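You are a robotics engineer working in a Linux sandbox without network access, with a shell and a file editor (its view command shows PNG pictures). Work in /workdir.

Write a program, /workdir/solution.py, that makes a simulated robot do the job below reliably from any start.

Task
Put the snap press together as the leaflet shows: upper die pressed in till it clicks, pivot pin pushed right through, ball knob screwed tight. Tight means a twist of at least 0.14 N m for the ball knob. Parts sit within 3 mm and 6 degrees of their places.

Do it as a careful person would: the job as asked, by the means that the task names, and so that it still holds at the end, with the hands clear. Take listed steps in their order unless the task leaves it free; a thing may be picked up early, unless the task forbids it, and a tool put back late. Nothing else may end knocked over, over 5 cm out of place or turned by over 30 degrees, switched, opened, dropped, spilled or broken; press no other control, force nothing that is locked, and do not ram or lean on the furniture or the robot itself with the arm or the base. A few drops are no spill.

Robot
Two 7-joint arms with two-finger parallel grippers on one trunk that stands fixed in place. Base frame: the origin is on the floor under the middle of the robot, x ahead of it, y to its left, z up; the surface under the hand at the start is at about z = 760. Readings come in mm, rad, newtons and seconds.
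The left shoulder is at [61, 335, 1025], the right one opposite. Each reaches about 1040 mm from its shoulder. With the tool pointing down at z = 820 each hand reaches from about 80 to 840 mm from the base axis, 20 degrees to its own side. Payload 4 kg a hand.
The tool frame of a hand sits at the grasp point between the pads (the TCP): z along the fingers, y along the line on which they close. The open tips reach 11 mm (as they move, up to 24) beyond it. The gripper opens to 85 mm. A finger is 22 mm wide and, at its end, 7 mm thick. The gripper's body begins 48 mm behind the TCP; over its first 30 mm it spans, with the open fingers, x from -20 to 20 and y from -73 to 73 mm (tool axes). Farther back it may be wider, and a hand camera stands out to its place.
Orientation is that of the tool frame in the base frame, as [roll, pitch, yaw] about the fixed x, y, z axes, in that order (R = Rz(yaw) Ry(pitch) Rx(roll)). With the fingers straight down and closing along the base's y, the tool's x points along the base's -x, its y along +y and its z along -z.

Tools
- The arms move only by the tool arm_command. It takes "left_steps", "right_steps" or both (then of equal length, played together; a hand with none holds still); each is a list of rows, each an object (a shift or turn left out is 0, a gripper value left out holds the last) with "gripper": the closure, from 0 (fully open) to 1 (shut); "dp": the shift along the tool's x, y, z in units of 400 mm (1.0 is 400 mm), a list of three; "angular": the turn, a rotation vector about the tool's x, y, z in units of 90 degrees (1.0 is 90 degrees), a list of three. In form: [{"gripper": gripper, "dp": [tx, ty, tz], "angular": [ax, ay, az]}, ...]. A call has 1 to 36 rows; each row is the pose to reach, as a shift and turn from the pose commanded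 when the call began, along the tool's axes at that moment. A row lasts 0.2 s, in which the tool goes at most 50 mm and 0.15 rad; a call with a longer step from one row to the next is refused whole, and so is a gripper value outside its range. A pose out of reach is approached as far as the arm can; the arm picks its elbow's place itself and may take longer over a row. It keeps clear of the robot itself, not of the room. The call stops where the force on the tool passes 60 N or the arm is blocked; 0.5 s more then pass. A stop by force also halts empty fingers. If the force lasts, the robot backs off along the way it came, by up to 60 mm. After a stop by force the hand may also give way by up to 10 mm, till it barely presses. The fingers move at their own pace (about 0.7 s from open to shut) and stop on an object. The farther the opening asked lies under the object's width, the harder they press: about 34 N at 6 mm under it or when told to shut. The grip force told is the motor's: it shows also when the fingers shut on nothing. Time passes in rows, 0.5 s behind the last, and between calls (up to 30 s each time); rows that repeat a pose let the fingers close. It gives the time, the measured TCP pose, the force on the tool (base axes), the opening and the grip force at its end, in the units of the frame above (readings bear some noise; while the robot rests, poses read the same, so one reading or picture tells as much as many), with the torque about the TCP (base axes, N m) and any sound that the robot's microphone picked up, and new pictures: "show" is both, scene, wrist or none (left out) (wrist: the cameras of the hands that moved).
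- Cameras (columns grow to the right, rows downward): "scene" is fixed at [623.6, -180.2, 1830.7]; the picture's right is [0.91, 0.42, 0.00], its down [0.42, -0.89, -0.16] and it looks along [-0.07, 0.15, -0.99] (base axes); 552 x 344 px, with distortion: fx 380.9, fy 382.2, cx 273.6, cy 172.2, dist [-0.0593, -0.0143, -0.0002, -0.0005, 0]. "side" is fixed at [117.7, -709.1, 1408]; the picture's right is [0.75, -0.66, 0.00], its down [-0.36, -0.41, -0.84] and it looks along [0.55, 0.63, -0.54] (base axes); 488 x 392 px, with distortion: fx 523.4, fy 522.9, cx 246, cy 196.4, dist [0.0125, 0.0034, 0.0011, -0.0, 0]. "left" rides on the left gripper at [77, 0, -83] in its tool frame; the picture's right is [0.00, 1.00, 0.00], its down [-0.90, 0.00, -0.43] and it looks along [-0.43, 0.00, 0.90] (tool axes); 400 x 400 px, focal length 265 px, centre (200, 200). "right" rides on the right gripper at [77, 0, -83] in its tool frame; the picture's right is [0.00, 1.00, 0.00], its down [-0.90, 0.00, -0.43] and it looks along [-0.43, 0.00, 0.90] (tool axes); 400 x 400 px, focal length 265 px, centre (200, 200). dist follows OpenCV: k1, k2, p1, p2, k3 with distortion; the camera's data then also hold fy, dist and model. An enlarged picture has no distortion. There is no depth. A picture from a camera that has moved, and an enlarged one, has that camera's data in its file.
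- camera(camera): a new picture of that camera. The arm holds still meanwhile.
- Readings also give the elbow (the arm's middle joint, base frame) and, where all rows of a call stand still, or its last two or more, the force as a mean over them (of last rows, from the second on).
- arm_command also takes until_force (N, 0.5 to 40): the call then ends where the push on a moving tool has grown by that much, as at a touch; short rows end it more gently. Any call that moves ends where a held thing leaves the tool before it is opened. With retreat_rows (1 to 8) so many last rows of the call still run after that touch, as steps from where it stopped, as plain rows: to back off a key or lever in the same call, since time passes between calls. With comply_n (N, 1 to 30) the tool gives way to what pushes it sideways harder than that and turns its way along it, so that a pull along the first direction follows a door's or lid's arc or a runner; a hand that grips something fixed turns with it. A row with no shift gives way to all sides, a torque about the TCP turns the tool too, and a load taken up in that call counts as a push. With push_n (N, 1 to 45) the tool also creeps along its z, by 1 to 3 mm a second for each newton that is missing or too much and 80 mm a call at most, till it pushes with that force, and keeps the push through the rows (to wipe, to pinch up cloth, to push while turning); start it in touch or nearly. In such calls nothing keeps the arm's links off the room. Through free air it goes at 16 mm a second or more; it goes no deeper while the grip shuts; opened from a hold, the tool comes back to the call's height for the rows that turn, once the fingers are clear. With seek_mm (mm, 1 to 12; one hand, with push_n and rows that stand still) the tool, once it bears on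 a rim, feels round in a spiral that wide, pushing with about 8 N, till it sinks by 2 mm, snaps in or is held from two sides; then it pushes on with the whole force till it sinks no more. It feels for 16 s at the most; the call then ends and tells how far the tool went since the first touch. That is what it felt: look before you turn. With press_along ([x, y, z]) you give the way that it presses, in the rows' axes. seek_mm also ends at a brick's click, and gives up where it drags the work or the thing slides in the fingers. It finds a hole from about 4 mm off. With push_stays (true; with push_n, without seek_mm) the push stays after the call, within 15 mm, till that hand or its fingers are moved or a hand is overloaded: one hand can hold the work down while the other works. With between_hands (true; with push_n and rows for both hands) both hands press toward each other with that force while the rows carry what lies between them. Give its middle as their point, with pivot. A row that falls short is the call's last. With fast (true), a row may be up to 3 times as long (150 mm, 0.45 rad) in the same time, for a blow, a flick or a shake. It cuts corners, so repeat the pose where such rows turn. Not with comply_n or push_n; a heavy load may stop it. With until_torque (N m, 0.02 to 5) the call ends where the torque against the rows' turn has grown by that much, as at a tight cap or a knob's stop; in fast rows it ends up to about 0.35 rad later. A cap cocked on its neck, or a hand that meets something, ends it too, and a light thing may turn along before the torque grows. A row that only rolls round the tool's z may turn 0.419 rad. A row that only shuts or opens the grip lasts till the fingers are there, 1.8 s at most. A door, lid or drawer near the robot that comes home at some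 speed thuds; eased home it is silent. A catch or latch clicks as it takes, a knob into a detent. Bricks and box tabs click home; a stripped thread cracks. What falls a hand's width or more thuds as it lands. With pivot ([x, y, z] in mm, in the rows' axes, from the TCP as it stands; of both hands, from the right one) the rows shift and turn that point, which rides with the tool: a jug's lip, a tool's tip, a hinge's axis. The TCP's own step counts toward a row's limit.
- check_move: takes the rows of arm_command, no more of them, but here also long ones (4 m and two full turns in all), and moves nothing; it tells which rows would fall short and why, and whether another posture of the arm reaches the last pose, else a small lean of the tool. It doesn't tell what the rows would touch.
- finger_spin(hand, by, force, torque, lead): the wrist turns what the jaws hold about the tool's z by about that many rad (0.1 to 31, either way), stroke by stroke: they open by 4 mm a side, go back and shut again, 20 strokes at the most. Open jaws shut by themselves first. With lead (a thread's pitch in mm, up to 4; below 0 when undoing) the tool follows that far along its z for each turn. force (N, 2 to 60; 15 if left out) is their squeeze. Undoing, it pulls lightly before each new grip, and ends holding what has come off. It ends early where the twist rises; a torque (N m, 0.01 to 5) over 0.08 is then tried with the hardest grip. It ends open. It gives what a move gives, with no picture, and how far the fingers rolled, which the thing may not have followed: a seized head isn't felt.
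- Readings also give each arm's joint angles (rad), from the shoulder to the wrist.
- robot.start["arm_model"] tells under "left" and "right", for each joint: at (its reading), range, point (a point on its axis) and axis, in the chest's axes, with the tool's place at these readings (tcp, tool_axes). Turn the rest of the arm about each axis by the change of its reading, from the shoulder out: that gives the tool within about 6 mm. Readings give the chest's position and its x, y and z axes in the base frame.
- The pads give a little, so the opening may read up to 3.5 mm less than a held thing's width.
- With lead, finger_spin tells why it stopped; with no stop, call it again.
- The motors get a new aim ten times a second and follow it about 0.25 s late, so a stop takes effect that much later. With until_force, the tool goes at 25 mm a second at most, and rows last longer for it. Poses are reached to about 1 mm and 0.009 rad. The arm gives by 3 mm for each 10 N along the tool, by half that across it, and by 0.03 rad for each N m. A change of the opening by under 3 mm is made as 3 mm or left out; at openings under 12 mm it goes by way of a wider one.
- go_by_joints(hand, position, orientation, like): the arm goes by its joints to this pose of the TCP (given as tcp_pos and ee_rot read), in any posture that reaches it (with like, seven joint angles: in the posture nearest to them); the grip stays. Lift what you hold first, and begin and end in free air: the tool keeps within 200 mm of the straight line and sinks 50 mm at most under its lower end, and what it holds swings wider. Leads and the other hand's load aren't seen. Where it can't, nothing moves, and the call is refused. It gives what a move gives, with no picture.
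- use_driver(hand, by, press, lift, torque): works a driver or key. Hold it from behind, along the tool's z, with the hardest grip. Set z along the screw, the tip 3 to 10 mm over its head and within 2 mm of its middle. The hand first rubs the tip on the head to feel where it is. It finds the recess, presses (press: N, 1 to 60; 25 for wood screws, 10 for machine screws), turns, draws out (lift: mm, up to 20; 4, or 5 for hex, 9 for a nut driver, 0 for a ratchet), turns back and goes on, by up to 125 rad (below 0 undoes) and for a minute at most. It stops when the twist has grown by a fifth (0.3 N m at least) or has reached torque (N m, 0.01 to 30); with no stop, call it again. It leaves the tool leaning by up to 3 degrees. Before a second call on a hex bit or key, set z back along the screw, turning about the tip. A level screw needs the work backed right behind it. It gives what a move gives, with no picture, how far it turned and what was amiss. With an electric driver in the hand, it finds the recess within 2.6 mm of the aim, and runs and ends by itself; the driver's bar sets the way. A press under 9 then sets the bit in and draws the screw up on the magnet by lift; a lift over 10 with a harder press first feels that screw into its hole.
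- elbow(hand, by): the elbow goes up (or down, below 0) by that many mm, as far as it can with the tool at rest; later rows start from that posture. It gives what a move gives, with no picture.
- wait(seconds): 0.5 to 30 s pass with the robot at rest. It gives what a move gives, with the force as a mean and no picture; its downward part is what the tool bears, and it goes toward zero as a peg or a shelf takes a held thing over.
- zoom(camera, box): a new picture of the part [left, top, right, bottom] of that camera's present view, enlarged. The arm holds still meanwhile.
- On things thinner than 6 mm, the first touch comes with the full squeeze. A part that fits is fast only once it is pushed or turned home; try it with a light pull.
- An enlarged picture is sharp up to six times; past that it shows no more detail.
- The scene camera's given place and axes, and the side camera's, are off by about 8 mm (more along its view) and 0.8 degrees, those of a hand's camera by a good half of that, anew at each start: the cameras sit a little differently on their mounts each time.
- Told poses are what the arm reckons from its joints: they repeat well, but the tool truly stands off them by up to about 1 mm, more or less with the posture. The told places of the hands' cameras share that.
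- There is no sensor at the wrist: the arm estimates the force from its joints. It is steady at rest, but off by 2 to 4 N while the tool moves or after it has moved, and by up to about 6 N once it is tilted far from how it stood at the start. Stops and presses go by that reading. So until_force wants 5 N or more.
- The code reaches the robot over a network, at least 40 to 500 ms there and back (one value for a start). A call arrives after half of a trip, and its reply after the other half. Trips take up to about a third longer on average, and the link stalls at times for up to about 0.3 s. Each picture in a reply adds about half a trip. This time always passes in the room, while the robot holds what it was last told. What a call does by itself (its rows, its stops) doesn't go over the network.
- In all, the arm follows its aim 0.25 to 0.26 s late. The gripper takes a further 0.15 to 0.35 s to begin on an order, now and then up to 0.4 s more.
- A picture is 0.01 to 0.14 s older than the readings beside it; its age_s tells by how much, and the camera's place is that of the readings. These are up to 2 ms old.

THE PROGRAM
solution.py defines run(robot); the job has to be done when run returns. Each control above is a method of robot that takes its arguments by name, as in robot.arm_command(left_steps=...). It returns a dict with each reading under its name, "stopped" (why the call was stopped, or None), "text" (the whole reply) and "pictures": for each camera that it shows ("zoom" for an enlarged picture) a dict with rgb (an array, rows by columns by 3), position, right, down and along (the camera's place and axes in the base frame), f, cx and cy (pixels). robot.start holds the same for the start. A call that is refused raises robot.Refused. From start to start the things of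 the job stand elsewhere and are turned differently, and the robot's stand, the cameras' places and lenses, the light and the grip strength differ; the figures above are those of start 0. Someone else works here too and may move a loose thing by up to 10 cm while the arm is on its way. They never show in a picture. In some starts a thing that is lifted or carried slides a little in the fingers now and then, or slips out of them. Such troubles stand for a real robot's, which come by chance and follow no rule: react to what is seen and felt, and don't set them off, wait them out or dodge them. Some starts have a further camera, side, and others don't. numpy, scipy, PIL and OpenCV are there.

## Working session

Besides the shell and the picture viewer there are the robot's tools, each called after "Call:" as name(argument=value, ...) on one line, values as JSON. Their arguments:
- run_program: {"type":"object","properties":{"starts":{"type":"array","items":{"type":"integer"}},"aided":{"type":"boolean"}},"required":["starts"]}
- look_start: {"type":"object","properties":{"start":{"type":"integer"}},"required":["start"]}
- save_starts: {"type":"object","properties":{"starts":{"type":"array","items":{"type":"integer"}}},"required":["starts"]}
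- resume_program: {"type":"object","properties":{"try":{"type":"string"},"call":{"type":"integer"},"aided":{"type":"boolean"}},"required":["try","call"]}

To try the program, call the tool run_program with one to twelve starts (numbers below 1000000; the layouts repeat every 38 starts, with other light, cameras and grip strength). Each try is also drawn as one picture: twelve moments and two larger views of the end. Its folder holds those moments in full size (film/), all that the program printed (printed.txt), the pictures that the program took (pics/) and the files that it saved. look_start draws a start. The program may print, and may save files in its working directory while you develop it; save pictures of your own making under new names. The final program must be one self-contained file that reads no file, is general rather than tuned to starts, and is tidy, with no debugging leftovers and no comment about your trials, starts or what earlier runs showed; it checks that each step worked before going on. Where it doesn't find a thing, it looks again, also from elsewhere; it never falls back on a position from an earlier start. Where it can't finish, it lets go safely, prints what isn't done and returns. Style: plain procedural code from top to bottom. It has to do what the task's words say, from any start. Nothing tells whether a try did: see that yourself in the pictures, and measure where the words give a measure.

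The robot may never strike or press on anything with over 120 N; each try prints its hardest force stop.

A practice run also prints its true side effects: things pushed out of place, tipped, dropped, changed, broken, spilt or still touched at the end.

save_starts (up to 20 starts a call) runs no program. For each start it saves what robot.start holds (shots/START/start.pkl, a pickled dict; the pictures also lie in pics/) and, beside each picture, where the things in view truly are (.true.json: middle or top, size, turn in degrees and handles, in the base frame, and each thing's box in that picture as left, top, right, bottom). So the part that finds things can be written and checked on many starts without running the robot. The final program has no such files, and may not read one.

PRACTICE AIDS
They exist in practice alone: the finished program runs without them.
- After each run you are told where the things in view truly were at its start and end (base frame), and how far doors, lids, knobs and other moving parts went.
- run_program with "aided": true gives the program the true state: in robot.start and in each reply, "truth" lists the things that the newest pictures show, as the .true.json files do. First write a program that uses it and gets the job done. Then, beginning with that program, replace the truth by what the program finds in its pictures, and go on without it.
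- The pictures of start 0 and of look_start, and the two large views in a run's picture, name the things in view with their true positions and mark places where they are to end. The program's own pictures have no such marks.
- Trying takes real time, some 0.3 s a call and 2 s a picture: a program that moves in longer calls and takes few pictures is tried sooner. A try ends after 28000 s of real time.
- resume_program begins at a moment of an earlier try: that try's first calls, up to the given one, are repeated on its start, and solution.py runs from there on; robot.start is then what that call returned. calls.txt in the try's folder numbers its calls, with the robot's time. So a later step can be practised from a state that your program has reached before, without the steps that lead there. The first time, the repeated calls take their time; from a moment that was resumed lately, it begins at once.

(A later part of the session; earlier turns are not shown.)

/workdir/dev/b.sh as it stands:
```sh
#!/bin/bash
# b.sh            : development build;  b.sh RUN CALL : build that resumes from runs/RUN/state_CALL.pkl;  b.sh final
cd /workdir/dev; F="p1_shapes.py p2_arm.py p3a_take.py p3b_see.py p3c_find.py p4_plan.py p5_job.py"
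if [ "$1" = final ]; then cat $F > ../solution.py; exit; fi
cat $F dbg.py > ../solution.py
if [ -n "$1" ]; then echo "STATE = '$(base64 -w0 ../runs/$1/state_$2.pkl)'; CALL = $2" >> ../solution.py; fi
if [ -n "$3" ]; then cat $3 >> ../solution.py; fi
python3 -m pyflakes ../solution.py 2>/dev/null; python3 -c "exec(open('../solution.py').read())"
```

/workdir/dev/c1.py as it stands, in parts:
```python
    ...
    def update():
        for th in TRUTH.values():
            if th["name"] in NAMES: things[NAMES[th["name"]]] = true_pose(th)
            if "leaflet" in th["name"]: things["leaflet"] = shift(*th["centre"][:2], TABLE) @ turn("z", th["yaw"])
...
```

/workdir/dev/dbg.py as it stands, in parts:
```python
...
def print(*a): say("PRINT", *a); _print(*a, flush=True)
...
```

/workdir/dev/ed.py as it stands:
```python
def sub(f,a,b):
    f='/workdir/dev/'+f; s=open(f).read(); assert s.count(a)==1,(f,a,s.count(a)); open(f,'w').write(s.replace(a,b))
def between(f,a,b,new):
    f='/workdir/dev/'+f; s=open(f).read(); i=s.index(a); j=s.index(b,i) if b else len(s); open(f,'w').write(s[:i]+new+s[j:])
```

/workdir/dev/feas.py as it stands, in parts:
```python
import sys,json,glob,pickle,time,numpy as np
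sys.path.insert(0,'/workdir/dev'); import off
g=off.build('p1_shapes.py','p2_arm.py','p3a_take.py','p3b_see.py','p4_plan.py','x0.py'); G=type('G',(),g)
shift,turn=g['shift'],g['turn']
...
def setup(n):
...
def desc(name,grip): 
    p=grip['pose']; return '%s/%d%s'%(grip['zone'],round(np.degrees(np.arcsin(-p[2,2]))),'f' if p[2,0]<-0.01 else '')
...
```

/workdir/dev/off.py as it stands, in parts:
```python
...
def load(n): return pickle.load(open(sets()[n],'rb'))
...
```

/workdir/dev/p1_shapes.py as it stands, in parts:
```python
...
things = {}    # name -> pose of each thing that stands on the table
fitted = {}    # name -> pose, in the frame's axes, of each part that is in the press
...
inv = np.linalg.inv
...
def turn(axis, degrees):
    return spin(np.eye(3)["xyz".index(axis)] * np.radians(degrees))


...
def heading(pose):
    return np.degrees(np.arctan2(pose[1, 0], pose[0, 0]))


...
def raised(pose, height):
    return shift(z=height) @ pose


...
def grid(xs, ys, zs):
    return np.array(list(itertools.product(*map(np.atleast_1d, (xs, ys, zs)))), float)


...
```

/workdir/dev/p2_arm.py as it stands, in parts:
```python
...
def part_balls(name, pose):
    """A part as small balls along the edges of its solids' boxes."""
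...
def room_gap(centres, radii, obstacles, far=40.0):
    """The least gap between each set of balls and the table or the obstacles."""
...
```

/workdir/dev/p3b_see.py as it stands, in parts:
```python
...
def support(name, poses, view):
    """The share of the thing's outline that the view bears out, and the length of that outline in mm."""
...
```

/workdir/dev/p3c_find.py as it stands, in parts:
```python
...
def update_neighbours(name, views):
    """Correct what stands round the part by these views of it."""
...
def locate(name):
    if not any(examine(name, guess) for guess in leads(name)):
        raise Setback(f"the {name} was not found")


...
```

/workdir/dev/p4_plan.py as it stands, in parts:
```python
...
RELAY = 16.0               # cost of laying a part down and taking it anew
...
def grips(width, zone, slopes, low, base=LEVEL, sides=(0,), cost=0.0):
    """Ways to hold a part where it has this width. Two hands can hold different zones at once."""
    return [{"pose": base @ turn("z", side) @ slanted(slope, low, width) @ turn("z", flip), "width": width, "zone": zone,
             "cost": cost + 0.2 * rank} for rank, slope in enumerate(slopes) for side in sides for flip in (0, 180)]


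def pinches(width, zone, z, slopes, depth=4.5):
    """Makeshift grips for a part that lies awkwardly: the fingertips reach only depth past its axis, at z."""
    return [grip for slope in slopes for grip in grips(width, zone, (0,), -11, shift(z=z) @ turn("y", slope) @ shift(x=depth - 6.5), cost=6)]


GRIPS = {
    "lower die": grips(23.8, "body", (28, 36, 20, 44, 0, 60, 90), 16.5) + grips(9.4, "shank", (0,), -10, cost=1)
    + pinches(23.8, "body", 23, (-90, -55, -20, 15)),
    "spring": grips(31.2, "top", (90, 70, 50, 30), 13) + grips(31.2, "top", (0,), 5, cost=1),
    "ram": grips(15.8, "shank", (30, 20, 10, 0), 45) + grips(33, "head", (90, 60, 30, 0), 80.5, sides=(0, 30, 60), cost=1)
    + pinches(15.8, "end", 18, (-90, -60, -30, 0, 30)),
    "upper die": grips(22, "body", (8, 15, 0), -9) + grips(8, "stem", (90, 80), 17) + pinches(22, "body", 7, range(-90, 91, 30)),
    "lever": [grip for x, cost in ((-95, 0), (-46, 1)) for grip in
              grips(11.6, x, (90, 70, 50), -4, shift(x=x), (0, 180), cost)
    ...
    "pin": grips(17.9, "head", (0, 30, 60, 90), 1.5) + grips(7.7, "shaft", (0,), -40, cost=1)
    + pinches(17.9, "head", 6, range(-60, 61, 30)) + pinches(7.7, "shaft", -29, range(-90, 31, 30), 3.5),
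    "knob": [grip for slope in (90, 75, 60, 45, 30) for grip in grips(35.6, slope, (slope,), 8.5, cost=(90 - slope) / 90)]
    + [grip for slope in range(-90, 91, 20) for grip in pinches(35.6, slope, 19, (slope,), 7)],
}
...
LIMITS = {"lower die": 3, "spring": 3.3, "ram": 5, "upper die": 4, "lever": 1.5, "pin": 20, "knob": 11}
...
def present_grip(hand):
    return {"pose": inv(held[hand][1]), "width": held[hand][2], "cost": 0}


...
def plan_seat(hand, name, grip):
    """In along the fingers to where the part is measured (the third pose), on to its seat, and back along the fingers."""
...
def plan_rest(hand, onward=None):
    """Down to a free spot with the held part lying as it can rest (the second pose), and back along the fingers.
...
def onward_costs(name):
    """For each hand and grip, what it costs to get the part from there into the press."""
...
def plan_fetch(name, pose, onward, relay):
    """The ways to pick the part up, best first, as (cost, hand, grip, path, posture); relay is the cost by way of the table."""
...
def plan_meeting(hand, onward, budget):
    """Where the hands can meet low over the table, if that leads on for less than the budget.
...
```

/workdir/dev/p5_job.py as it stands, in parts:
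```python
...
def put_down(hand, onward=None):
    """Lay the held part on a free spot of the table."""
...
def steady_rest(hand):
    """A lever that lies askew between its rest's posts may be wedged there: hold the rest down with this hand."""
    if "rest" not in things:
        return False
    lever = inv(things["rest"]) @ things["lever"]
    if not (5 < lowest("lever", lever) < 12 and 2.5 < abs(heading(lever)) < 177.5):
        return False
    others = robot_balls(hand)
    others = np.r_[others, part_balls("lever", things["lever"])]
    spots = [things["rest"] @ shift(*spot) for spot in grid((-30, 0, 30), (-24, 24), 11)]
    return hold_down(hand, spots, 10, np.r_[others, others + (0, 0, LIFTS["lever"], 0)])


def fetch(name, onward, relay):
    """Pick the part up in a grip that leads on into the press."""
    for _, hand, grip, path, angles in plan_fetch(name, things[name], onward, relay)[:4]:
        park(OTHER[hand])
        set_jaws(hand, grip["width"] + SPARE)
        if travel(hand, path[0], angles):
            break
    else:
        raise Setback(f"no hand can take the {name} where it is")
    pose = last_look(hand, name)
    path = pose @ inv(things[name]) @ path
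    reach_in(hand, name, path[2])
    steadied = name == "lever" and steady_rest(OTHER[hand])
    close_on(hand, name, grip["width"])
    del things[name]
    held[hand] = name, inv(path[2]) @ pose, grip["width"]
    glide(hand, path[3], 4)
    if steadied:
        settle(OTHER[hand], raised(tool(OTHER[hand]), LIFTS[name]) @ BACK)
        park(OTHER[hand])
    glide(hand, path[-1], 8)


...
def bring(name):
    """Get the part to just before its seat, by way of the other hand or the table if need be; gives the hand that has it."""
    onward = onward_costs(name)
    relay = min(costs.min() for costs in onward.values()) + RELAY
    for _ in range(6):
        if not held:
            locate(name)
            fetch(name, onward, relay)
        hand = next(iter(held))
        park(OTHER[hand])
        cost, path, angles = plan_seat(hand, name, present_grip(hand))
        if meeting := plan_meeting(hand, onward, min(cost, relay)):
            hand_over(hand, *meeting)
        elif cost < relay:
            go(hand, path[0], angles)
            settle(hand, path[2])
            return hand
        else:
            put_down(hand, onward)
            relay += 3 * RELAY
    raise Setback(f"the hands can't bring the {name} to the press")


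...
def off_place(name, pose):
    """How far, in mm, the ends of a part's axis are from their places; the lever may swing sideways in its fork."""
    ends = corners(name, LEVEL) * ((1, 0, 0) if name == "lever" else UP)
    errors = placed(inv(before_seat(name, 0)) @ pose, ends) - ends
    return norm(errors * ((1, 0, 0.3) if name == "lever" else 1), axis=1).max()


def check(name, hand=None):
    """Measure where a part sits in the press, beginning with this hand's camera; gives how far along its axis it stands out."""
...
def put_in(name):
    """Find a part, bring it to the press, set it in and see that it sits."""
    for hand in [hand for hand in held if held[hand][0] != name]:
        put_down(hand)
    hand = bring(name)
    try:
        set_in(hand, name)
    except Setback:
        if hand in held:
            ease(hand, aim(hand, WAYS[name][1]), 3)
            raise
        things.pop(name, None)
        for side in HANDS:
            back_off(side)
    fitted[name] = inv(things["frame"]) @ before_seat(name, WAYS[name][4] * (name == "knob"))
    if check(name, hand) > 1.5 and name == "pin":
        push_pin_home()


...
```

```bash
cd /workdir/dev; python3 - <<'E'
import sys; sys.path.insert(0,'/workdir/dev')
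from ed import *
sub('p5_job.py','grid((-30, 0, 30), (-24, 24), 11)','grid((-64, -36, 0, 36, 64), (-26, 26), 11)')
E
./b.sh; time python3 feas.py 4 13 17 18 | cut -c1-420; cat > /tmp/t4.py <<'E'
import sys,time; sys.path.insert(0,'/workdir/dev')
import feas; from feas import *
globals().update({k:v for k,v in g.items() if not k.startswith('__')})
import pickle
setup(14)
for run,st,pat,name in (('034_start52',1043,'v39_r_knob','knob'),):
    S=pickle.load(open(f'/workdir/runs/{run}/state_{st}.pkl','rb')); d=pickle.load(open(f'/workdir/runs/{run}/{pat}.pkl','rb'))
    for k in ('things','fitted','arms'): g[k].clear(); g[k].update(S[k])
    things[name]=d['poses'][name]; t=time.time()
    on=onward_costs(name); relay=min(c.min() for c in on.values())+RELAY
    plans=plan_fetch(name,things[name],on,relay); print(len(plans),[(round(c,1),h,desc(name,k)) for c,h,k,p,q in plans[:4]],time.time()-t)
E
python3 /tmp/t4.py; grep -n "r_pin" ../runs/034_start76/log.txt | tail -4 | cut -c1-170; ls ../runs/034_start76/state*
```

```text
4 low:r body/20 2.7[1/4 h52 0s] seat 0.9 | spr:l top/70 0.5[2/6 h103 0s] seat 0.1 | ram:l shank/30f 0.8[2/11 h97 0s] seat 0.7 | upp:l stem/90 17.3 RELAY[552.  14.] 7 r stem/90 7.3[2/7 h76 0s] >l body/8 z75[3/5 h88 0s] seat 1.3 | lev:l -46/0 8.6[2/8 h117 0s] >r -95/70f z124[4/20 h168 0s] seat 0.2 | pin:l head/30 2.0[1/4 h195 0s] seat 1.0 | kno:l 75/75 0.4[2/6 h218 0s] seat 0.1 | scr:r 75 0.5 | poke [0.1, 0.1] 19s
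13 low:l body/20 3.1[5/7 h43 0s] seat 0.9 | spr:l top/70 0.5[2/8 h131 0s] seat 0.1 | ram:l shank/30 0.9[3/8 h149 0s] seat 0.7 | upp:r stem/80 8.1[2/7 h58 0s] >l body/8 z69[2/7 h63 1s] seat 1.6 | lev:l -46/0 8.7[2/5 h117 0s] >r -95/70f z164[3/19 h188 1s] seat 2.6 | pin:r head/30 2.1[3/9 h69 0s] seat 1.0 | kno:l 75/75 0.4[2/6 h216 0s] seat 0.1 | scr:r 60 0.8 | poke [0.1, 0.1] 11s
17 low:l body/28 0.8[6/22 h106 2s] seat 0.8 | spr:r top/90 0.3[2/9 h124 0s] seat 0.2 | ram:l shank/30 1.0[2/12 h90 0s] seat 0.9 | upp:r stem/80 7.5[4/6 h44 0s] >l body/8 z74[2/4 h70 0s] seat 1.1 | lev:r -95/70 0.5[2/8 h168 0s] seat 0.1 | pin:r head/30 2.1[2/15 h150 0s] seat 1.0 | kno:l 60/60 0.8[2/11 h128 0s] seat 0.1 | scr:r 90 0.3 | poke [inf, 0.1] 14s
18 low:r body/20 2.8[5/29 h105 1s] seat 0.9 | spr:l top/90 0.2[2/8 h138 0s] seat 0.1 | ram:l shank/30f 0.9[2/12 h110 0s] seat 0.7 | upp:r stem/90 7.8[2/3 h64 0s] >l body/8 z67[3/5 h81 0s] seat 1.5 | lev:l -46/0 8.7[5/11 h87 1s] >r -95/90 z126[2/16 h172 0s] seat 0.2 | pin:l head/30 2.0[3/8 h123 0s] seat 1.0 | kno:r 75/75 0.4[2/6 h220 0s] seat 0.1 | scr:l 90 0.4 | poke [0.1, 0.1] 16s
0 [] 1.2516889572143555
128:[871 2034s]  v31_r_pin [ 642.  -329.   778.7] z[-0.66  0.62 -0.43] sup 0.90 truth [643.0, -328.0, 779.0] y-140.0 t116
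135:[888 2071s]  v33_r_pin [ 642.  -329.1  778.8] z[-0.66  0.62 -0.43] sup 0.89 truth [643.0, -328.0, 779.0] y-140.0 t116
142:[905 2108s]  v35_r_pin [ 641.8 -329.   779. ] z[-0.66  0.62 -0.43] sup 0.88 truth [643.0, -328.0, 779.0] y-140.0 t116
149:[922 2144s]  v37_r_pin [ 641.9 -328.9  778.7] z[-0.66  0.62 -0.43] sup 0.89 truth [643.0, -328.0, 779.0] y-140.0 t116
../runs/034_start76/state_163.pkl
../runs/034_start76/state_251.pkl
../runs/034_start76/state_354.pkl
../runs/034_start76/state_570.pkl
../runs/034_start76/state_605.pkl
../runs/034_start76/state_64.pkl
../runs/034_start76/state_694.pkl
../runs/034_start76/state_775.pkl
../runs/034_start76/state_801.pkl
../runs/034_start76/state_825.pkl
../runs/034_start76/state_833.pkl
../runs/034_start76/state_846.pkl
../runs/034_start76/state_852.pkl
../runs/034_start76/state_865.pkl
../runs/034_start76/state_871.pkl
../runs/034_start76/state_882.pkl
../runs/034_start76/state_888.pkl
../runs/034_start76/state_899.pkl
../runs/034_start76/state_905.pkl
../runs/034_start76/state_916.pkl
real	1m0.577s
user	1m16.172s
sys	0m0.798s
```

```bash
cd /workdir/dev; cat > /tmp/t4.py <<'E'
import sys,time; sys.path.insert(0,'/workdir/dev')
import feas; from feas import *
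exec(compile(open('/workdir/dev/p3c_find.py').read(),'p3c','exec'),g)
globals().update({k:v for k,v in g.items() if not k.startswith('__')})
np.set_printoptions(precision=1,suppress=True)
import pickle
setup(14); print('true leaflet',things['leaflet'][:2,3],heading(things['leaflet']))
for run,st,pat,name in (('034_start52',1043,'v39_r_knob','knob'),('034_start76',865,'v31_r_pin','pin')):
    S=pickle.load(open(f'/workdir/runs/{run}/state_{st}.pkl','rb')); d=pickle.load(open(f'/workdir/runs/{run}/{pat}.pkl','rb'))
    for k in ('things','fitted','arms','eyes'): g[k].clear(); g[k].update(S[k])
    things[name]=d['poses'][name]; t=time.time()
    before=dict(things); update_neighbours(name,d['views'])
    for k in things:
        if k not in before or things[k] is not before[k]: print('moved',k,(things[k]-before.get(k,0))[:3,3])
    b=part_balls(name,things[name]); 
    print({k:round(float(room_gap(b[:,:3]+(0,0,100),b[:,3],{k:raised(p,100)})),1) for k,p in things.items() if k!=name})
    on=onward_costs(name); relay=min(c.min() for c in on.values())+RELAY
    plans=plan_fetch(name,things[name],on,relay); print(len(plans),[(round(c,1),h,desc(name,k)) for c,h,k,p,q in plans[:4]],time.time()-t)
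    if name=='knob':
        for dy in (3,6,9,12):
            things['leaflet']=before['leaflet']@shift(y=dy); print(dy,[round(support('leaflet',things,v)[0],2) for v in d['views']],len(plan_fetch(name,things[name],on,relay)))
E
python3 /tmp/t4.py
```

```text
true leaflet [850.   2.] -105.00000000000001
moved leaflet [14.1  0.7 -0. ]
{'frame': 31.4, 'leaflet': -0.2, 'rack': 40.0, 'rest': 40.0}
0 [] 1.3511788845062256
3 [0.0, 0.0, 0.01] 0
6 [0.0, 0.0, 0.03] 0
9 [0.48, 0.32, 0.14] 0
12 [0.52, 0.47, 0.6] 0
moved leaflet [1.3 1.4 0. ]
{'frame': 40.0, 'leaflet': 40.0, 'knob': 40.0, 'cradle': -5.6, 'rack': 40.0, 'rest': 40.0}
6 [(np.float64(20.6), 'right', 'shaft/-30f'), (np.float64(20.6), 'right', 'shaft/-30'), (np.float64(24.2), 'right', 'head/-30f'), (np.float64(24.2), 'right', 'head/-30')] 1.1521778106689453
```

```bash
cd /workdir/dev; python3 - <<'E'
import sys; sys.path.insert(0,'/workdir/dev')
from ed import *
F='p4_plan.py'
sub(F,'''

GRIPS = {''','''

def endways(low, high):
    """Makeshift grips on both ends, for a part that has rolled against something."""
    return grips(high - low, "ends", (0,), -11, shift(z=(low + high) / 2) @ turn("x", 90) @ shift(x=-1), cost=7)


GRIPS = {''')
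sub(F,'(-90, -55, -20, 15)),','(-90, -55, -20, 15)) + endways(0, 31),')
sub(F,'grips(31.2, "top", (0,), 5, cost=1),','grips(31.2, "top", (0,), 5, cost=1) + endways(0, 32),')
sub(F,'grips(8, "stem", (90, 80), 17) + pinches(22, "body", 7, range(-90, 91, 30)),','grips(8, "stem", (90, 80), 17)\n    + pinches(22, "body", 7, range(-90, 91, 30)) + endways(0, 24.5),')
sub(F,'range(-90, 31, 30), 3.5),','range(-90, 31, 30), 3.5) + endways(-38, 12),')
sub(F,'(slope,), 7)],','(slope,), 7)] + endways(0, 36.8),')
E
cat >> /tmp/t4.py <<'E'
    if name=='knob': update_neighbours(name,d['views'])
    plans=plan_fetch(name,things[name],on,relay)
    c,h,grip,path,q=plans[0]; pose=inv(things.pop(name))@path[2]; held.clear()
    for _ in range(3):
        held.clear(); held[h]=(name,inv(pose),grip['width']); link[h+'_opening']=grip['width']
        c,path,q2=plan_seat(h,name,present_grip(h)); m=plan_meeting(h,on,min(c,relay))
        print('  has',h,desc(name,grip),'seat',round(c,1),'meeting',m is not None)
        if not m: break
        h=OTHER[h]; grip,pose,q=m[2:]
    if not np.isfinite(c): print('  rest',plan_rest(h,on)[0])
    held.clear()
E
python3 /tmp/t4.py
```

```text
true leaflet [850.   2.] -105.00000000000001
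moved leaflet [14.1  0.7 -0. ]
{'frame': 31.4, 'leaflet': -0.2, 'rack': 40.0, 'rest': 40.0}
1 [(np.float64(22.8), 'right', 'ends/0')] 1.350766897201538
3 [0.0, 0.0, 0.01] 0
6 [0.0, 0.0, 0.03] 0
9 [0.48, 0.32, 0.14] 0
12 [0.52, 0.47, 0.6] 1
  has right ends/0 seat inf meeting True
  has left 30/30 seat 0.1 meeting False
moved leaflet [1.1 1.4 0. ]
{'frame': 40.0, 'leaflet': 40.0, 'knob': 40.0, 'cradle': -5.6, 'rack': 40.0, 'rest': 40.0}
6 [(np.float64(20.6), 'right', 'shaft/-30f'), (np.float64(20.6), 'right', 'shaft/-30'), (np.float64(24.2), 'right', 'head/-30f'), (np.float64(24.2), 'right', 'head/-30')] 1.0650246143341064
  has right shaft/-30f seat inf meeting True
  has left head/30 seat 1.0 meeting False
```

```bash
cd /workdir/dev; python3 - <<'E'
import sys; sys.path.insert(0,'/workdir/dev')
from ed import *
F='p5_job.py'
sub(F,'''            locate(name)
            fetch(name, onward, relay)''','''            fetch(name, onward, relay)''')
sub(F,'''            put_down(hand, onward)
''','''            put_down(hand, onward)
            locate(name)
''')
sub(F,'''    hand = bring(name)
    try:''','''    if not held:
        locate(name)
        if off_place(name, things[name]) < LIMITS[name]:
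            fitted[name] = inv(things["frame"]) @ things.pop(name)
            check(name)
            return
    hand = bring(name)
    try:''')
E
./b.sh
```

```text
(no output)
```

Call:
run_program(starts=[77,78,117,80,81,82,84,87,93,94], aided=true)

```text
start 77: the program ran to its end; ended at 1041 s after 554 calls; force stops 0; side effects: none; picture: runs/039_start77/film.png
truly, at the start (base frame, mm): snap press frame middle [573.0, 75.0, 872.0], turned -40.0 degrees; lower die middle [541.0, 294.0, 786.0], turned -57.0 degrees; return spring middle [482.0, 198.0, 776.0], turned 164.0 degrees; square ram middle [516.0, 332.0, 812.0], turned -57.0 degrees; press lever middle [618.0, -180.0, 785.0], turned -51.0 degrees; pivot pin middle [775.0, -4.0, 778.0], turned -73.0 degrees; upper die middle [420.0, 130.0, 772.0], turned -81.0 degrees; ball knob middle [566.0, 256.0, 804.0], turned -57.0 degrees; die rack middle [541.0, 294.0, 779.0], turned -57.0 degrees; snap press leaflet middle [750.0, 396.0, 893.0], turned -63.0 degrees
truly, at the end (base frame, mm): snap press frame middle [573.0, 75.0, 872.0], turned -40.0 degrees; lower die middle [550.0, 95.0, 801.0], turned -92.0 degrees; return spring middle [593.0, 302.0, 775.0], turned -147.0 degrees; square ram middle [550.0, 95.0, 878.0], turned 50.0 degrees; press lever middle [618.0, -180.0, 785.0], turned -51.0 degrees; pivot pin middle [775.0, -4.0, 778.0], turned -73.0 degrees; upper die middle [420.0, 130.0, 772.0], turned -81.0 degrees; ball knob middle [566.0, 257.0, 804.0], turned -57.0 degrees; die rack middle [541.0, 294.0, 779.0], turned -57.0 degrees
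ram: the ram isn't in its place
ram: the ram isn't in its place
ram: no hand can take the ram where it is
ram: no hand can take the ram where it is
ram: no hand can take the ram where it is
ram: no hand can take the ram where it is
ram: no hand can take the ram where it is
ram: no hand can take the ram where it is
ram: no hand can take the ram where it is
Not done: ram, upper die, lever, pin, knob, tightening, straightening.

start 78: the program ran to its end; ended at 2030 s after 1076 calls; force stops 0; side effects: none; picture: runs/039_start78/film.png
truly, at the start (base frame, mm): snap press frame middle [597.0, 16.0, 872.0], turned 107.0 degrees; lower die middle [711.0, 304.0, 786.0], turned -100.0 degrees; return spring middle [528.0, 209.0, 776.0], turned 43.0 degrees; square ram middle [719.0, 348.0, 812.0], turned -100.0 degrees; press lever middle [451.0, -32.0, 779.0], turned -99.0 degrees; pivot pin middle [577.0, -164.0, 778.0], turned -109.0 degrees; upper die middle [565.0, 337.0, 772.0], turned -134.0 degrees; ball knob middle [703.0, 259.0, 804.0], turned -100.0 degrees; lever rest middle [448.0, -176.0, 768.0], turned -103.0 degrees; pin cradle middle [585.0, -167.0, 769.0], turned -108.0 degrees; die rack middle [711.0, 304.0, 779.0], turned -100.0 degrees
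truly, at the end (base frame, mm): snap press frame middle [597.0, 16.0, 872.0], turned 108.0 degrees; lower die middle [606.0, -13.0, 801.0], turned -37.0 degrees; return spring middle [607.0, -13.0, 928.0], turned 63.0 degrees; square ram middle [606.0, -13.0, 910.0], turned -72.0 degrees; press lever middle [607.0, -16.0, 974.0], turned 108.0 degrees; pivot pin middle [584.0, 69.0, 968.0], turned 110.0 degrees; upper die middle [606.0, -13.0, 860.0], turned -29.0 degrees; ball knob middle [636.0, -110.0, 997.0], turned 158.0 degrees; interfacing sheet middle [612.0, -613.0, 760.0], its own corners [[759.0, -839.0, 760.0], [856.0, -512.0, 760.0], [472.0, -394.0, 760.0], [375.0, -722.0, 761.0]], 100% lying open
lever: the lever slipped out of the fingers
lever: the lever slipped out of the fingers
The press is put together.

start 117: the program ran to its end; ended at 1892 s after 988 calls; force stops 0; side effects: press upper on the floor; picture: runs/039_start117/film.png
truly, at the start (base frame, mm): snap press frame middle [587.0, 18.0, 872.0], turned -94.0 degrees; lower die middle [751.0, 199.0, 786.0], turned -86.0 degrees; return spring middle [481.0, -12.0, 776.0], turned -38.0 degrees; square ram middle [748.0, 244.0, 812.0], turned -86.0 degrees; press lever middle [447.0, -216.0, 785.0], turned 62.0 degrees; pivot pin middle [617.0, -181.0, 778.0], turned -85.0 degrees; upper die middle [634.0, 217.0, 772.0], turned -78.0 degrees; ball knob middle [754.0, 154.0, 804.0], turned -86.0 degrees; lever rest middle [459.0, -217.0, 768.0], turned -130.0 degrees; pin cradle middle [625.0, -181.0, 769.0], turned -85.0 degrees
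truly, at the end (base frame, mm): snap press frame middle [587.0, 18.0, 872.0], turned -94.0 degrees; lower die middle [589.0, 48.0, 801.0], turned -177.0 degrees; return spring middle [588.0, 48.0, 928.0], turned 157.0 degrees; square ram middle [589.0, 48.0, 910.0], turned -94.0 degrees; press lever middle [447.0, -216.0, 785.0], turned 62.0 degrees; pivot pin middle [617.0, -181.0, 778.0], turned -85.0 degrees; upper die middle [525.0, -312.0, 12.0], turned 28.0 degrees; ball knob middle [754.0, 153.0, 804.0], turned -87.0 degrees
upper die: the upper die slipped out of the fingers
upper die: the upper die slipped out of the fingers
upper die: the upper die slipped out of the fingers
upper die: the upper die slipped out of the fingers
upper die: the upper die was not found
upper die: the upper die was not found
upper die: the upper die was not found
upper die: the upper die was not found
upper die: the upper die was not found
Not done: upper die, lever, pin, knob, tightening, straightening.

start 80: the program ran to its end; ended at 1679 s after 928 calls; force stops 0; side effects: none; picture: runs/039_start80/film.png
truly, at the start (base frame, mm): snap press frame middle [630.0, -120.0, 872.0], turned -84.0 degrees; lower die middle [745.0, 110.0, 786.0], turned -85.0 degrees; return spring middle [582.0, 198.0, 776.0], turned 115.0 degrees; square ram middle [741.0, 154.0, 812.0], turned -85.0 degrees; press lever middle [447.0, -150.0, 768.0], turned 62.0 degrees; pivot pin middle [630.0, -308.0, 778.0], turned -121.0 degrees; upper die middle [667.0, 183.0, 772.0], turned -86.0 degrees; ball knob middle [749.0, 65.0, 804.0], turned -85.0 degrees; lever rest middle [473.0, -272.0, 768.0], turned -108.0 degrees
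truly, at the end (base frame, mm): snap press frame middle [630.0, -120.0, 872.0], turned -84.0 degrees; lower die middle [627.0, -90.0, 801.0], turned -104.0 degrees; return spring middle [627.0, -90.0, 928.0], turned 30.0 degrees; square ram middle [627.0, -90.0, 910.0], turned 6.0 degrees; press lever middle [627.0, -88.0, 974.0], turned -84.0 degrees; pivot pin middle [633.0, -175.0, 968.0], turned -84.0 degrees; upper die middle [627.0, -90.0, 860.0], turned -158.0 degrees; ball knob middle [616.0, 9.0, 997.0], turned -125.0 degrees; interfacing sheet middle [662.0, -763.0, 760.0], its own corners [[808.0, -989.0, 760.0], [905.0, -662.0, 760.0], [522.0, -545.0, 760.0], [425.0, -872.0, 761.0]], 100% lying open
The press is put together.

start 81: the program ran to its end; ended at 1757 s after 923 calls; force stops 0; side effects: none; picture: runs/039_start81/film.png
truly, at the start (base frame, mm): snap press frame middle [627.0, -74.0, 872.0], turned 171.0 degrees; lower die middle [701.0, 141.0, 786.0], turned -108.0 degrees; return spring middle [564.0, 84.0, 776.0], turned 24.0 degrees; square ram middle [715.0, 184.0, 812.0], turned -108.0 degrees; press lever middle [509.0, -146.0, 768.0], turned -88.0 degrees; pivot pin middle [683.0, -194.0, 778.0], turned -103.0 degrees; upper die middle [569.0, 205.0, 772.0], turned -109.0 degrees; ball knob middle [687.0, 99.0, 804.0], turned -108.0 degrees; lever rest middle [423.0, -222.0, 768.0], turned -108.0 degrees; pin cradle middle [691.0, -196.0, 769.0], turned -103.0 degrees; die rack middle [701.0, 141.0, 779.0], turned -108.0 degrees
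truly, at the end (base frame, mm): snap press frame middle [627.0, -74.0, 872.0], turned 171.0 degrees; lower die middle [657.0, -79.0, 801.0], turned -162.0 degrees; return spring middle [657.0, -77.0, 928.0], turned -46.0 degrees; square ram middle [657.0, -79.0, 910.0], turned 171.0 degrees; press lever middle [658.0, -78.0, 974.0], turned 171.0 degrees; pivot pin middle [573.0, -62.0, 968.0], turned 171.0 degrees; upper die middle [657.0, -79.0, 860.0], turned 168.0 degrees; ball knob middle [755.0, -94.0, 997.0], turned -57.0 degrees; interfacing sheet middle [612.0, -713.0, 760.0], its own corners [[759.0, -939.0, 760.0], [856.0, -612.0, 760.0], [472.0, -494.0, 760.0], [375.0, -822.0, 761.0]], 100% lying open
The press is put together.

start 82: the program ran to its end; ended at 1617 s after 901 calls; force stops 0; side effects: none; picture: runs/039_start82/film.png
truly, at the start (base frame, mm): snap press frame middle [554.0, -156.0, 872.0], turned -178.0 degrees; lower die middle [644.0, 155.0, 786.0], turned -96.0 degrees; return spring middle [630.0, -23.0, 776.0], turned 169.0 degrees; square ram middle [649.0, 200.0, 812.0], turned -96.0 degrees; press lever middle [483.0, 27.0, 777.0], turned -141.0 degrees; pivot pin middle [486.0, -335.0, 778.0], turned -99.0 degrees; upper die middle [466.0, 194.0, 772.0], turned -90.0 degrees; ball knob middle [639.0, 110.0, 804.0], turned -96.0 degrees; lever rest middle [373.0, -272.0, 768.0], turned -108.0 degrees
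truly, at the end (base frame, mm): snap press frame middle [554.0, -156.0, 872.0], turned -178.0 degrees; lower die middle [583.0, -155.0, 801.0], turned 14.0 degrees; return spring middle [583.0, -155.0, 928.0], turned 154.0 degrees; square ram middle [584.0, -155.0, 910.0], turned 1.0 degrees; press lever middle [585.0, -154.0, 974.0], turned -178.0 degrees; pivot pin middle [499.0, -154.0, 968.0], turned -179.0 degrees; upper die middle [584.0, -155.0, 860.0], turned -44.0 degrees; ball knob middle [683.0, -151.0, 997.0], turned -80.0 degrees; interfacing sheet middle [562.0, -763.0, 760.0], its own corners [[709.0, -989.0, 760.0], [806.0, -662.0, 760.0], [422.0, -544.0, 760.0], [325.0, -872.0, 761.0]], 100% lying open; pin cradle middle [495.0, -335.0, 769.0], turned -98.0 degrees
The press is put together.

start 84: the program ran to its end; ended at 2048 s after 1146 calls; force stops 0; side effects: none; picture: runs/039_start84/film.png
truly, at the start (base frame, mm): snap press frame middle [630.0, -2.0, 872.0], turned -116.0 degrees; lower die middle [684.0, 215.0, 786.0], turned -81.0 degrees; return spring middle [493.0, -51.0, 776.0], turned -95.0 degrees; square ram middle [677.0, 259.0, 812.0], turned -81.0 degrees; press lever middle [414.0, -289.0, 777.0], turned 48.0 degrees; pivot pin middle [659.0, -232.0, 778.0], turned -116.0 degrees; upper die middle [587.0, 218.0, 772.0], turned -78.0 degrees; ball knob middle [692.0, 171.0, 804.0], turned -81.0 degrees; lever rest middle [423.0, -172.0, 768.0], turned -108.0 degrees; die rack middle [684.0, 215.0, 779.0], turned -81.0 degrees; pin cradle middle [667.0, -236.0, 769.0], turned -116.0 degrees
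truly, at the end (base frame, mm): snap press frame middle [630.0, -2.0, 872.0], turned -116.0 degrees; lower die middle [643.0, 25.0, 801.0], turned -101.0 degrees; return spring middle [643.0, 26.0, 928.0], turned 139.0 degrees; square ram middle [644.0, 26.0, 910.0], turned -116.0 degrees; press lever middle [644.0, 28.0, 974.0], turned -116.0 degrees; pivot pin middle [603.0, -49.0, 968.0], turned -116.0 degrees; upper die middle [644.0, 26.0, 860.0], turned -142.0 degrees; ball knob middle [686.0, 116.0, 997.0], turned -19.0 degrees; interfacing sheet middle [612.0, -663.0, 760.0], its own corners [[758.0, -889.0, 760.0], [855.0, -562.0, 760.0], [472.0, -445.0, 760.0], [375.0, -772.0, 761.0]], 100% lying open
spring: the spring slipped out of the fingers
upper die: the upper die slipped out of the fingers
upper die: the upper die slipped out of the fingers
lever: the right arm fell short
The press is put together.

start 87: the program ran to its end; ended at 1904 s after 912 calls; force stops 0; side effects: none; picture: runs/039_start87/film.png
truly, at the start (base frame, mm): 
truly, at the end (base frame, mm): snap press frame middle [557.0, -83.0, 872.0], turned 4.0 degrees; lower die middle [527.0, -85.0, 801.0], turned 28.0 degrees; return spring middle [527.0, -85.0, 928.0], turned -174.0 degrees; square ram middle [527.0, -84.0, 910.0], turned 4.0 degrees; press lever middle [525.0, -85.0, 974.0], turned 4.0 degrees; pivot pin middle [612.0, -82.0, 968.0], turned 3.0 degrees; upper die middle [527.0, -84.0, 860.0], turned -96.0 degrees; ball knob middle [427.0, -92.0, 997.0], turned -138.0 degrees; interfacing sheet middle [562.0, -763.0, 760.0], its own corners [[709.0, -989.0, 760.0], [806.0, -662.0, 760.0], [422.0, -544.0, 760.0], [325.0, -872.0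, 761.0]], 100% lying open
lever: the lever is no longer where it was
The press is put together.

start 93: the program ran to its end; ended at 2294 s after 1217 calls; force stops 0; side effects: none; picture: runs/039_start93/film.png
truly, at the start (base frame, mm): snap press frame middle [668.0, -139.0, 872.0], turned 30.0 degrees; lower die middle [707.0, 134.0, 775.0], turned -86.0 degrees; return spring middle [554.0, 84.0, 776.0], turned 39.0 degrees; square ram middle [768.0, 147.0, 812.0], turned -108.0 degrees; press lever middle [509.0, -289.0, 785.0], turned 90.0 degrees; pivot pin middle [588.0, -325.0, 778.0], turned -109.0 degrees; upper die middle [632.0, 120.0, 772.0], turned -109.0 degrees; ball knob middle [740.0, 61.0, 804.0], turned -108.0 degrees; lever rest middle [506.0, -327.0, 768.0], turned -93.0 degrees
truly, at the end (base frame, mm): snap press frame middle [668.0, -140.0, 872.0], turned 30.0 degrees; lower die middle [642.0, -155.0, 801.0], turned -100.0 degrees; return spring middle [643.0, -154.0, 928.0], turned 85.0 degrees; square ram middle [642.0, -155.0, 910.0], turned -150.0 degrees; press lever middle [640.0, -154.0, 974.0], turned 29.0 degrees; pivot pin middle [718.0, -116.0, 968.0], turned 29.0 degrees; upper die middle [642.0, -155.0, 860.0], turned -122.0 degrees; ball knob middle [554.0, -202.0, 997.0], turned -162.0 degrees; interfacing sheet middle [662.0, -763.0, 760.0], its own corners [[809.0, -989.0, 760.0], [906.0, -662.0, 760.0], [522.0, -544.0, 760.0], [425.0, -872.0, 761.0]], 100% lying open; lever rest middle [494.0, -324.0, 768.0], turned -93.0 degrees
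upper die: the fingers missed the upper die
upper die: the upper die didn't go in
lever: the lever isn't in its place
The press is put together.

start 94: the program ran to its end; ended at 1654 s after 857 calls; force stops 0; side effects: none; picture: runs/039_start94/film.png
truly, at the start (base frame, mm): snap press frame middle [509.0, -96.0, 872.0], turned -91.0 degrees; lower die middle [660.0, 102.0, 786.0], turned -101.0 degrees; return spring middle [553.0, 240.0, 776.0], turned -139.0 degrees; square ram middle [669.0, 146.0, 812.0], turned -101.0 degrees; press lever middle [328.0, -284.0, 768.0], turned -99.0 degrees; pivot pin middle [515.0, -261.0, 778.0], turned -88.0 degrees; upper die middle [579.0, 92.0, 772.0], turned -140.0 degrees; ball knob middle [652.0, 58.0, 804.0], turned -101.0 degrees; lever rest middle [403.0, -305.0, 768.0], turned -107.0 degrees; pin cradle middle [524.0, -261.0, 769.0], turned -88.0 degrees; die rack middle [660.0, 102.0, 779.0], turned -101.0 degrees
truly, at the end (base frame, mm): snap press frame middle [509.0, -96.0, 872.0], turned -91.0 degrees; lower die middle [509.0, -67.0, 801.0], turned -106.0 degrees; return spring middle [511.0, -66.0, 928.0], turned 115.0 degrees; square ram middle [510.0, -66.0, 910.0], turned -2.0 degrees; press lever middle [510.0, -65.0, 974.0], turned -92.0 degrees; pivot pin middle [503.0, -152.0, 968.0], turned -91.0 degrees; upper die middle [510.0, -66.0, 860.0], turned 10.0 degrees; ball knob middle [513.0, 33.0, 997.0], turned -73.0 degrees; lever rest middle [403.0, -305.0, 768.0], turned -107.0 degrees
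The press is put together.
```

```bash
cd /workdir; sed -n 1,60p runs/039_start77/log.txt | cut -c1-230
```

```text
[12 111s] v01_survey lea[755 392 892] fra[584  71 872] kno[576 253 804] low[550 293 775] lev[ 630 -185  777] ram[526 327 812] spr[493 193 776] pin[788  -7 778] upp[431 125 772] cra[796  -5 770] rac[552 290 773] res[ 672 -174  768]
[25 153s] calibrated [550.33  96.26 759.95] -40.6 [0.8  0.94 0.88] truth [573.0, 75.0, 872.0] y-40.0 t0 left [-0.1   1.51  6.14  0.05  0.06 -0.08]
[33 170s] calibrated [550.51  96.06 759.96] -40.3 [0.8  0.94 0.88 0.9  0.9 ] truth [573.0, 75.0, 872.0] y-40.0 t0 left [-0.37  0.55  5.68 -0.11  0.14 -0.28]
[49 198s] calibrated [549.73  95.13 759.95] -40.0 [0.8  0.88 0.93] truth [573.0, 75.0, 872.0] y-40.0 t0 right [-0.52 -3.86 -1.71  0.05 -0.6   0.09]
[54 208s] calibrated [550.1   95.26 759.94] -40.3 [0.8  0.89 0.93 0.91 0.89] truth [573.0, 75.0, 872.0] y-40.0 t0 right [-0.55 -4.31 -1.41  0.   -0.56  0.24]
[59 243s] v02_survey fra[573  76 872] lea[749 396 892] kno[566 257 804] low[541 297 775] lev[ 617 -182  777] ram[516 332 812] spr[482 198 776] pin[776  -5 778] upp[420 130 772] cra[783  -3 770] rac[542 295 773] res[ 659 -171  768]
[59 243s] ===== lower die
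[65 258s]  v03_r_lowerdie [540.6 294.4 786.1] z[ 0. -0.  1.] sup 0.97 truth [541.0, 294.0, 786.0] y-57.0 t0
[65 259s]  v04_r_knob [565.3 257.  804.4] z[0. 0. 1.] sup 0.96 truth [566.0, 256.0, 804.0] y-57.0 t0
[65 260s]  v05_r_ram [515.9 332.1 812.6] z[0. 0. 1.] sup 0.85 truth [516.0, 332.0, 812.0] y-57.0 t180
[65 260s]  v06_r_spring [481.7 197.4 776. ] z[-0.  0.  1.] sup 0.83 truth [482.0, 198.0, 776.0] y164.0 t0
[65 260s]  v07_r_pin None truth [775.0, -4.0, 778.0] y-73.0 t90
[65 260s]  v08_r_upperdie [418.7 128.6 772.3] z[ 0. -0.  1.] sup 0.79 truth [420.0, 130.0, 772.0] y-81.0 t180
[65 260s]  examine lower die [541. 297. 775.] True
[65 262s]  plan right body slope 19 cost 2.9 9
[79 284s]  last_look right lower die [ 0.49  0.45 -0.11]
[83 290s]  grip right lower die 31.8 -> 24.1 [-0.5  2.7  0.9]
[101 323s]  v09_m_lowerdie moved [ 0.32  0.04 -0.9 ] [0.1 0.6 0.3] sup [1.   0.99 0.93] [0.98 0.86 0.89] frame moved [-0.5 -0.3] 
[125 354s]  v10_m_lowerdie moved [ 0.16  0.29 -0.16] [ 0.2 -0.5  0.1] sup [1. 1.] [1.   0.98] frame moved [-0.4  0.2] 
[125 354s]  check lower die -0.16 d[ 0.52  0.09 -0.16] tilt[-0.5 -0.2] yaw -0.0 truth [550.0, 95.0, 801.0] y-92.0 t0
[125 354s] ===== spring
[134 366s]  v11_r_spring [481.5 198.5 775.9] z[0. 0. 1.] sup 0.96 truth [482.0, 198.0, 776.0] y164.0 t0
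[134 366s]  v12_r_knob [565.6 257.3 804.4] z[0. 0. 1.] sup 0.81 truth [566.0, 256.0, 804.0] y-57.0 t0
[134 366s]  v13_r_ram None truth [516.0, 332.0, 812.0] y-57.0 t180
[134 367s]  v14_r_pin None truth [775.0, -4.0, 778.0] y-73.0 t90
[134 367s]  v15_r_upperdie [419.9 130.3 772.2] z[0. 0. 1.] sup 0.90 truth [420.0, 130.0, 772.0] y-81.0 t180
[134 367s]  examine spring [482. 197. 776.] True
[134 368s]  plan left top slope 89 cost 0.1 14
[140 377s]  last_look left spring [ 0.13 -0.03  0.18]
[146 383s]  grip left spring 39.6 -> 31.4 [-0.7 -0.5 -0.7]
[173 436s]  v16_m_spring moved [-0.53 -0.62 -0.04] [ 0.3 -0.5  0.1] sup [0.93 0.99 0.68] [0.89 0.86 0.88] frame moved [ 0.5 -0.4] 
[189 455s]  v17_m_spring moved [ 0.21  0.28 -0.21] [ 0.2 -0.3 -0. ] sup [0.98 0.92] [0.95 0.82] frame moved [-0.1  0.4] 
[189 455s]  check spring -0.14 d[ 0.46 -0.2  -0.14] tilt[-0.2 -0.2] yaw 0.0 truth [550.0, 94.0, 928.0] y169.0 t0
[189 455s] ===== ram
[194 465s]  v18_r_ram [516.2 332.9 812.4] z[-0. -0.  1.] sup 0.95 truth [516.0, 332.0, 812.0] y-57.0 t180
[194 465s]  v19_r_knob [565.6 257.4 804.3] z[0. 0. 1.] sup 0.95 truth [566.0, 256.0, 804.0] y-57.0 t0
[194 466s]  v20_r_pin None truth [775.0, -4.0, 778.0] y-73.0 t90
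[194 466s]  v21_r_upperdie [419.9 130.8 772.2] z[0. 0. 1.] sup 0.84 truth [420.0, 130.0, 772.0] y-81.0 t180
[194 466s]  examine ram [516. 332. 813.] True
[194 468s]  plan left shank slope 30 cost 1.4 47
[202 480s]  last_look left ram [ 0.04 -0.25  0.23]
[210 488s]  grip left ram 24.4 -> 15.9 [ 1.1 -0.2 -0.6]
[238 539s]  v22_m_ram moved [0.98 0.18 2.94] [ 0. -0. -0.] sup [0.92 0.81 0.98] [0.75 0.93 0.91] frame moved [ 0.  -0.4] 
[251 560s]  ease l went 4.7 short 3.94 F [ 1.04  0.63 -3.8 ]
[252 568s]  STOPPED arm_command stopped in row 8 (left hand): it sank and bears again, or is held from two sides; the commanded pose is now the measured one
[252 568s]  press l 8 z 31.2 [-3.1  0. ]
[254 572s]  v23_m_ram moved [-1.33  0.24 -0.23] [ 0.   1.1 -0. ] sup [0.82] [0.84] frame moved [0.3 1.5] 
[254 572s]  seat_ram True d[-0.21 -1.2  37.24] tilt[0.3 1.1] yaw -179.8
[256 578s]  TEXT heard: thud
[265 588s]  v24_m_ram None sup [0.35 0.2 ] [0.75 0.75] frame moved [-0.  0.] 
[273 608s]  v25_m_ram None sup [0.39 0.23 0.21 0.12] [0.71 0.68 0.77 0.69] frame moved [-0.  0.] 
[273 608s] PRINT ram: the ram isn't in its place
[273 608s] ===== recover
[281 622s] ===== ram
[283 626s]  v26_r_ram None truth [664.0, 184.0, 773.0] y-152.0 t96
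[288 634s]  v27_r_ram None truth [664.0, 184.0, 773.0] y-152.0 t96
[293 656s]  v28_r_ram None truth [664.0, 184.0, 773.0] y-152.0 t96
[293 656s]  examine ram [551.  96. 911.] False
[309 680s]  v29_survey fra[573  76 872] lea[751 397 892] kno[566 257 804] lev[ 617 -182  777] pin[776  -5 778] upp[420 131 772] cra[783  -3 770] rac[541 295 773] res[ 659 -171  768] lower die:NONE spring:NONE
[309 680s]  novelties [array([793., 591.]), array([661., 182.]), array([592., 299.])]
```

```bash
cd /workdir; awk '/===== upper die/{f=1} f' runs/039_start117/log.txt | cut -c1-200 | head -75
```

```text
[310 679s] ===== upper die
[315 687s]  v25_r_upperdie [635.2 216.1 772.3] z[ 0. -0.  1.] sup 0.91 truth [634.0, 217.0, 772.0] y-78.0 t180
[315 687s]  v26_r_knob None truth [754.0, 153.0, 804.0] y-87.0 t0
[315 687s]  v27_r_pin None truth [617.0, -181.0, 778.0] y-85.0 t90
[315 687s]  examine upper die [634. 217. 772.] True
[315 689s]  plan left stem slope 89 cost 17.4 6
[318 695s]  last_look left upper die [ 0.01  0.65 -0.04]
[326 703s]  grip left upper die 16.8 -> 7.6 [-0.8  3.   1. ]
[328 707s]  put_down left
[336 737s]  REFUSED go_by_joints it found no way there; nothing moved
[350 764s]  ease l went 47.7 short 3.54 F [-2.39 -0.31  4.89]
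[360 782s]  v28_r_upperdie [686.1  95.4 772.3] z[ 0. -0.  1.] sup 0.95 truth [686.0, 95.0, 772.0] y-145.0 t180
[360 782s]  v29_r_knob [754.9 153.9 804.4] z[-0.  0.  1.] sup 0.85 truth [754.0, 153.0, 804.0] y-87.0 t0
[360 783s]  v30_r_pin None truth [617.0, -181.0, 778.0] y-85.0 t90
[360 783s]  examine upper die [686.  95. 775.] True
[360 784s]  plan right stem slope 79 cost 8.7 8
[374 805s]  last_look right upper die [-0.52  0.73 -0.22]
[384 815s]  grip right upper die 16.8 -> 8.0 [-0.5  0.5 -2.4]
[386 819s]  STOPPED arm_command stopped in row 8 (right hand): the held thing left the tool; the commanded pose is now the measured one
[386 819s] PRINT upper die: the upper die slipped out of the fingers
[386 819s] ===== recover
[415 863s]  v31_m_ram moved [0.33 0.4  0.36] [0.3 0.1 0.1] sup [0.98 0.87] [0.78 0.95] frame moved [0.4 0. ] 
[415 863s]  check ram -0.13 d[ 0.29 -0.28 -0.13] tilt[ 0.2 -0.1] yaw 0.5 truth [589.0, 48.0, 910.0] y-94.0 t180
[415 863s] ===== upper die
[420 873s]  v32_r_upperdie [694.9  90.8 772.3] z[ 0. -0.  1.] sup 0.95 truth [694.0, 91.0, 772.0] y-138.0 t180
[420 873s]  v33_r_knob [755.1 153.2 804.4] z[-0.  0.  1.] sup 0.88 truth [754.0, 153.0, 804.0] y-87.0 t0
[420 873s]  v34_r_pin None truth [617.0, -181.0, 778.0] y-85.0 t90
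[420 873s]  examine upper die [679.  89. 772.] True
[420 875s]  plan right stem slope 80 cost 9.3 7
[432 893s]  last_look right upper die [-0.8   0.72 -0.32]
[441 902s]  grip right upper die 16.0 -> 8.0 [0.2 0.8 0.5]
[443 907s]  hand_over right [ 519. -168.  879.]
[449 918s]  STOPPED go_by_joints stopped (right hand): the held thing left the tool; the commanded pose is now the measured one
[449 918s] PRINT upper die: the upper die slipped out of the fingers
[449 918s] ===== recover
[471 957s]  v35_m_ram moved [0.82 0.44 0.13] [ 0.2 -0.1  0.1] sup [0.81 0.91] [0.87 0.74] frame moved [0.7 0.2] 
[471 957s]  check ram -0.05 d[ 0.42  0.02 -0.05] tilt[ 0.  -0.3] yaw 0.5 truth [589.0, 48.0, 910.0] y-94.0 t180
[471 957s] ===== upper die
[481 975s]  v36_r_upperdie [ 654.4 -211.   770.5] z[-0.89 -0.45  0.03] sup 0.95 truth [655.0, -211.0, 771.0] y117.0 t90
[481 975s]  v37_r_knob None truth [754.0, 153.0, 804.0] y-87.0 t0
[481 976s]  v38_r_pin [ 615.8 -180.4  778. ] z[-1.   -0.08 -0.01] sup 0.92 truth [617.0, -181.0, 778.0] y-85.0 t90
[481 976s]  examine upper die [ 688. -205.  772.] True
[481 977s]  plan right ends slope 88 cost 22.2 2
[484 983s]  last_look right upper die [0.1  0.23 0.22]
[496 994s]  grip right upper die 33.6 -> 25.2 [ 0.2  0.7 -0.5]
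[498 998s]  put_down right
[503 1018s]  STOPPED go_by_joints stopped (right hand): the held thing left the tool; the commanded pose is now the measured one
[503 1018s] PRINT upper die: the upper die slipped out of the fingers
[503 1018s] ===== recover
[525 1052s]  v39_m_ram moved [0.84 0.58 0.06] [0.  0.1 0. ] sup [0.89 0.85] [0.85 0.94] frame moved [0.9 0.6] 
[525 1052s]  check ram 0.04 d[0.36 0.01 0.04] tilt[ 0.2 -0.3] yaw 0.7 truth [589.0, 48.0, 910.0] y-94.0 t180
[525 1052s] ===== upper die
[530 1060s]  v40_r_upperdie [770.5 -65.1 772.2] z[-0. -0.  1.] sup 0.44 truth [772.0, -67.0, 770.0] y-91.0 t49
[533 1064s]  v41_r_upperdie [771.6 -65.7 772. ] z[ 0. -0.  1.] sup 0.49 truth [772.0, -67.0, 770.0] y-91.0 t49
[540 1076s]  v42_r_upperdie [767.2 -62.6 774.4] z[-0.6   0.42  0.68] sup 0.73 truth [772.0, -67.0, 770.0] y-91.0 t49
[540 1076s]  examine upper die [728.  -5. 772.] False
[558 1094s]  v43_survey fra[587  18 872] lea[956  42 893] kno[755 153 804] lev[ 445 -216  784] pin[ 616 -180  778] cra[ 624 -180  770] rac[752 199 773] res[ 457 -215  768] lower die:NONE spring:NONE r
[558 1094s]  novelties [array([766., -64.])]
[566 1104s]  v44_r_upperdie [771.  -66.1 772.3] z[ 0. -0.  1.] sup 0.51 truth [772.0, -67.0, 770.0] y-91.0 t49
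[572 1117s]  v45_r_upperdie [772.2 -66.1 769.1] z[ 0.6  -0.38 -0.71] sup 0.95 truth [772.0, -67.0, 770.0] y-91.0 t49
[572 1117s]  v46_r_knob None truth [754.0, 153.0, 804.0] y-87.0 t0
[572 1117s]  v47_r_pin None truth [617.0, -181.0, 778.0] y-85.0 t90
[572 1117s]  examine upper die [770. -66. 772.] True
[572 1119s]  plan right body slope 72 cost 25.2 4
[579 1130s]  last_look right upper die [ 0.32 -0.   -0.32]
[588 1138s]  grip right upper die 30.4 -> 22.0 [-1.4 -0.7 -0.7]
[590 1142s]  put_down right
[596 1162s]  STOPPED go_by_joints stopped (right hand): the held thing left the tool; the commanded pose is now the measured one
[596 1162s]  TEXT heard: thud
[596 1162s] PRINT upper die: the upper die slipped out of the fingers
[596 1162s] ===== recover
[597 1165s]  TEXT heard: thud, thud, thud
[621 1209s]  v48_m_ram moved [0.3  0.78 0.2 ] [-0.  -0.1 -0. ] sup [0.88 0.93] [0.95 0.85] frame moved [0.2 0.9] 
[621 1209s]  check ram 0.16 d[ 0.47 -0.06  0.16] tilt[ 0.  -0.3] yaw 0.8 truth [589.0, 48.0, 910.0] y-94.0 t180
[621 1210s] ===== upper die
```

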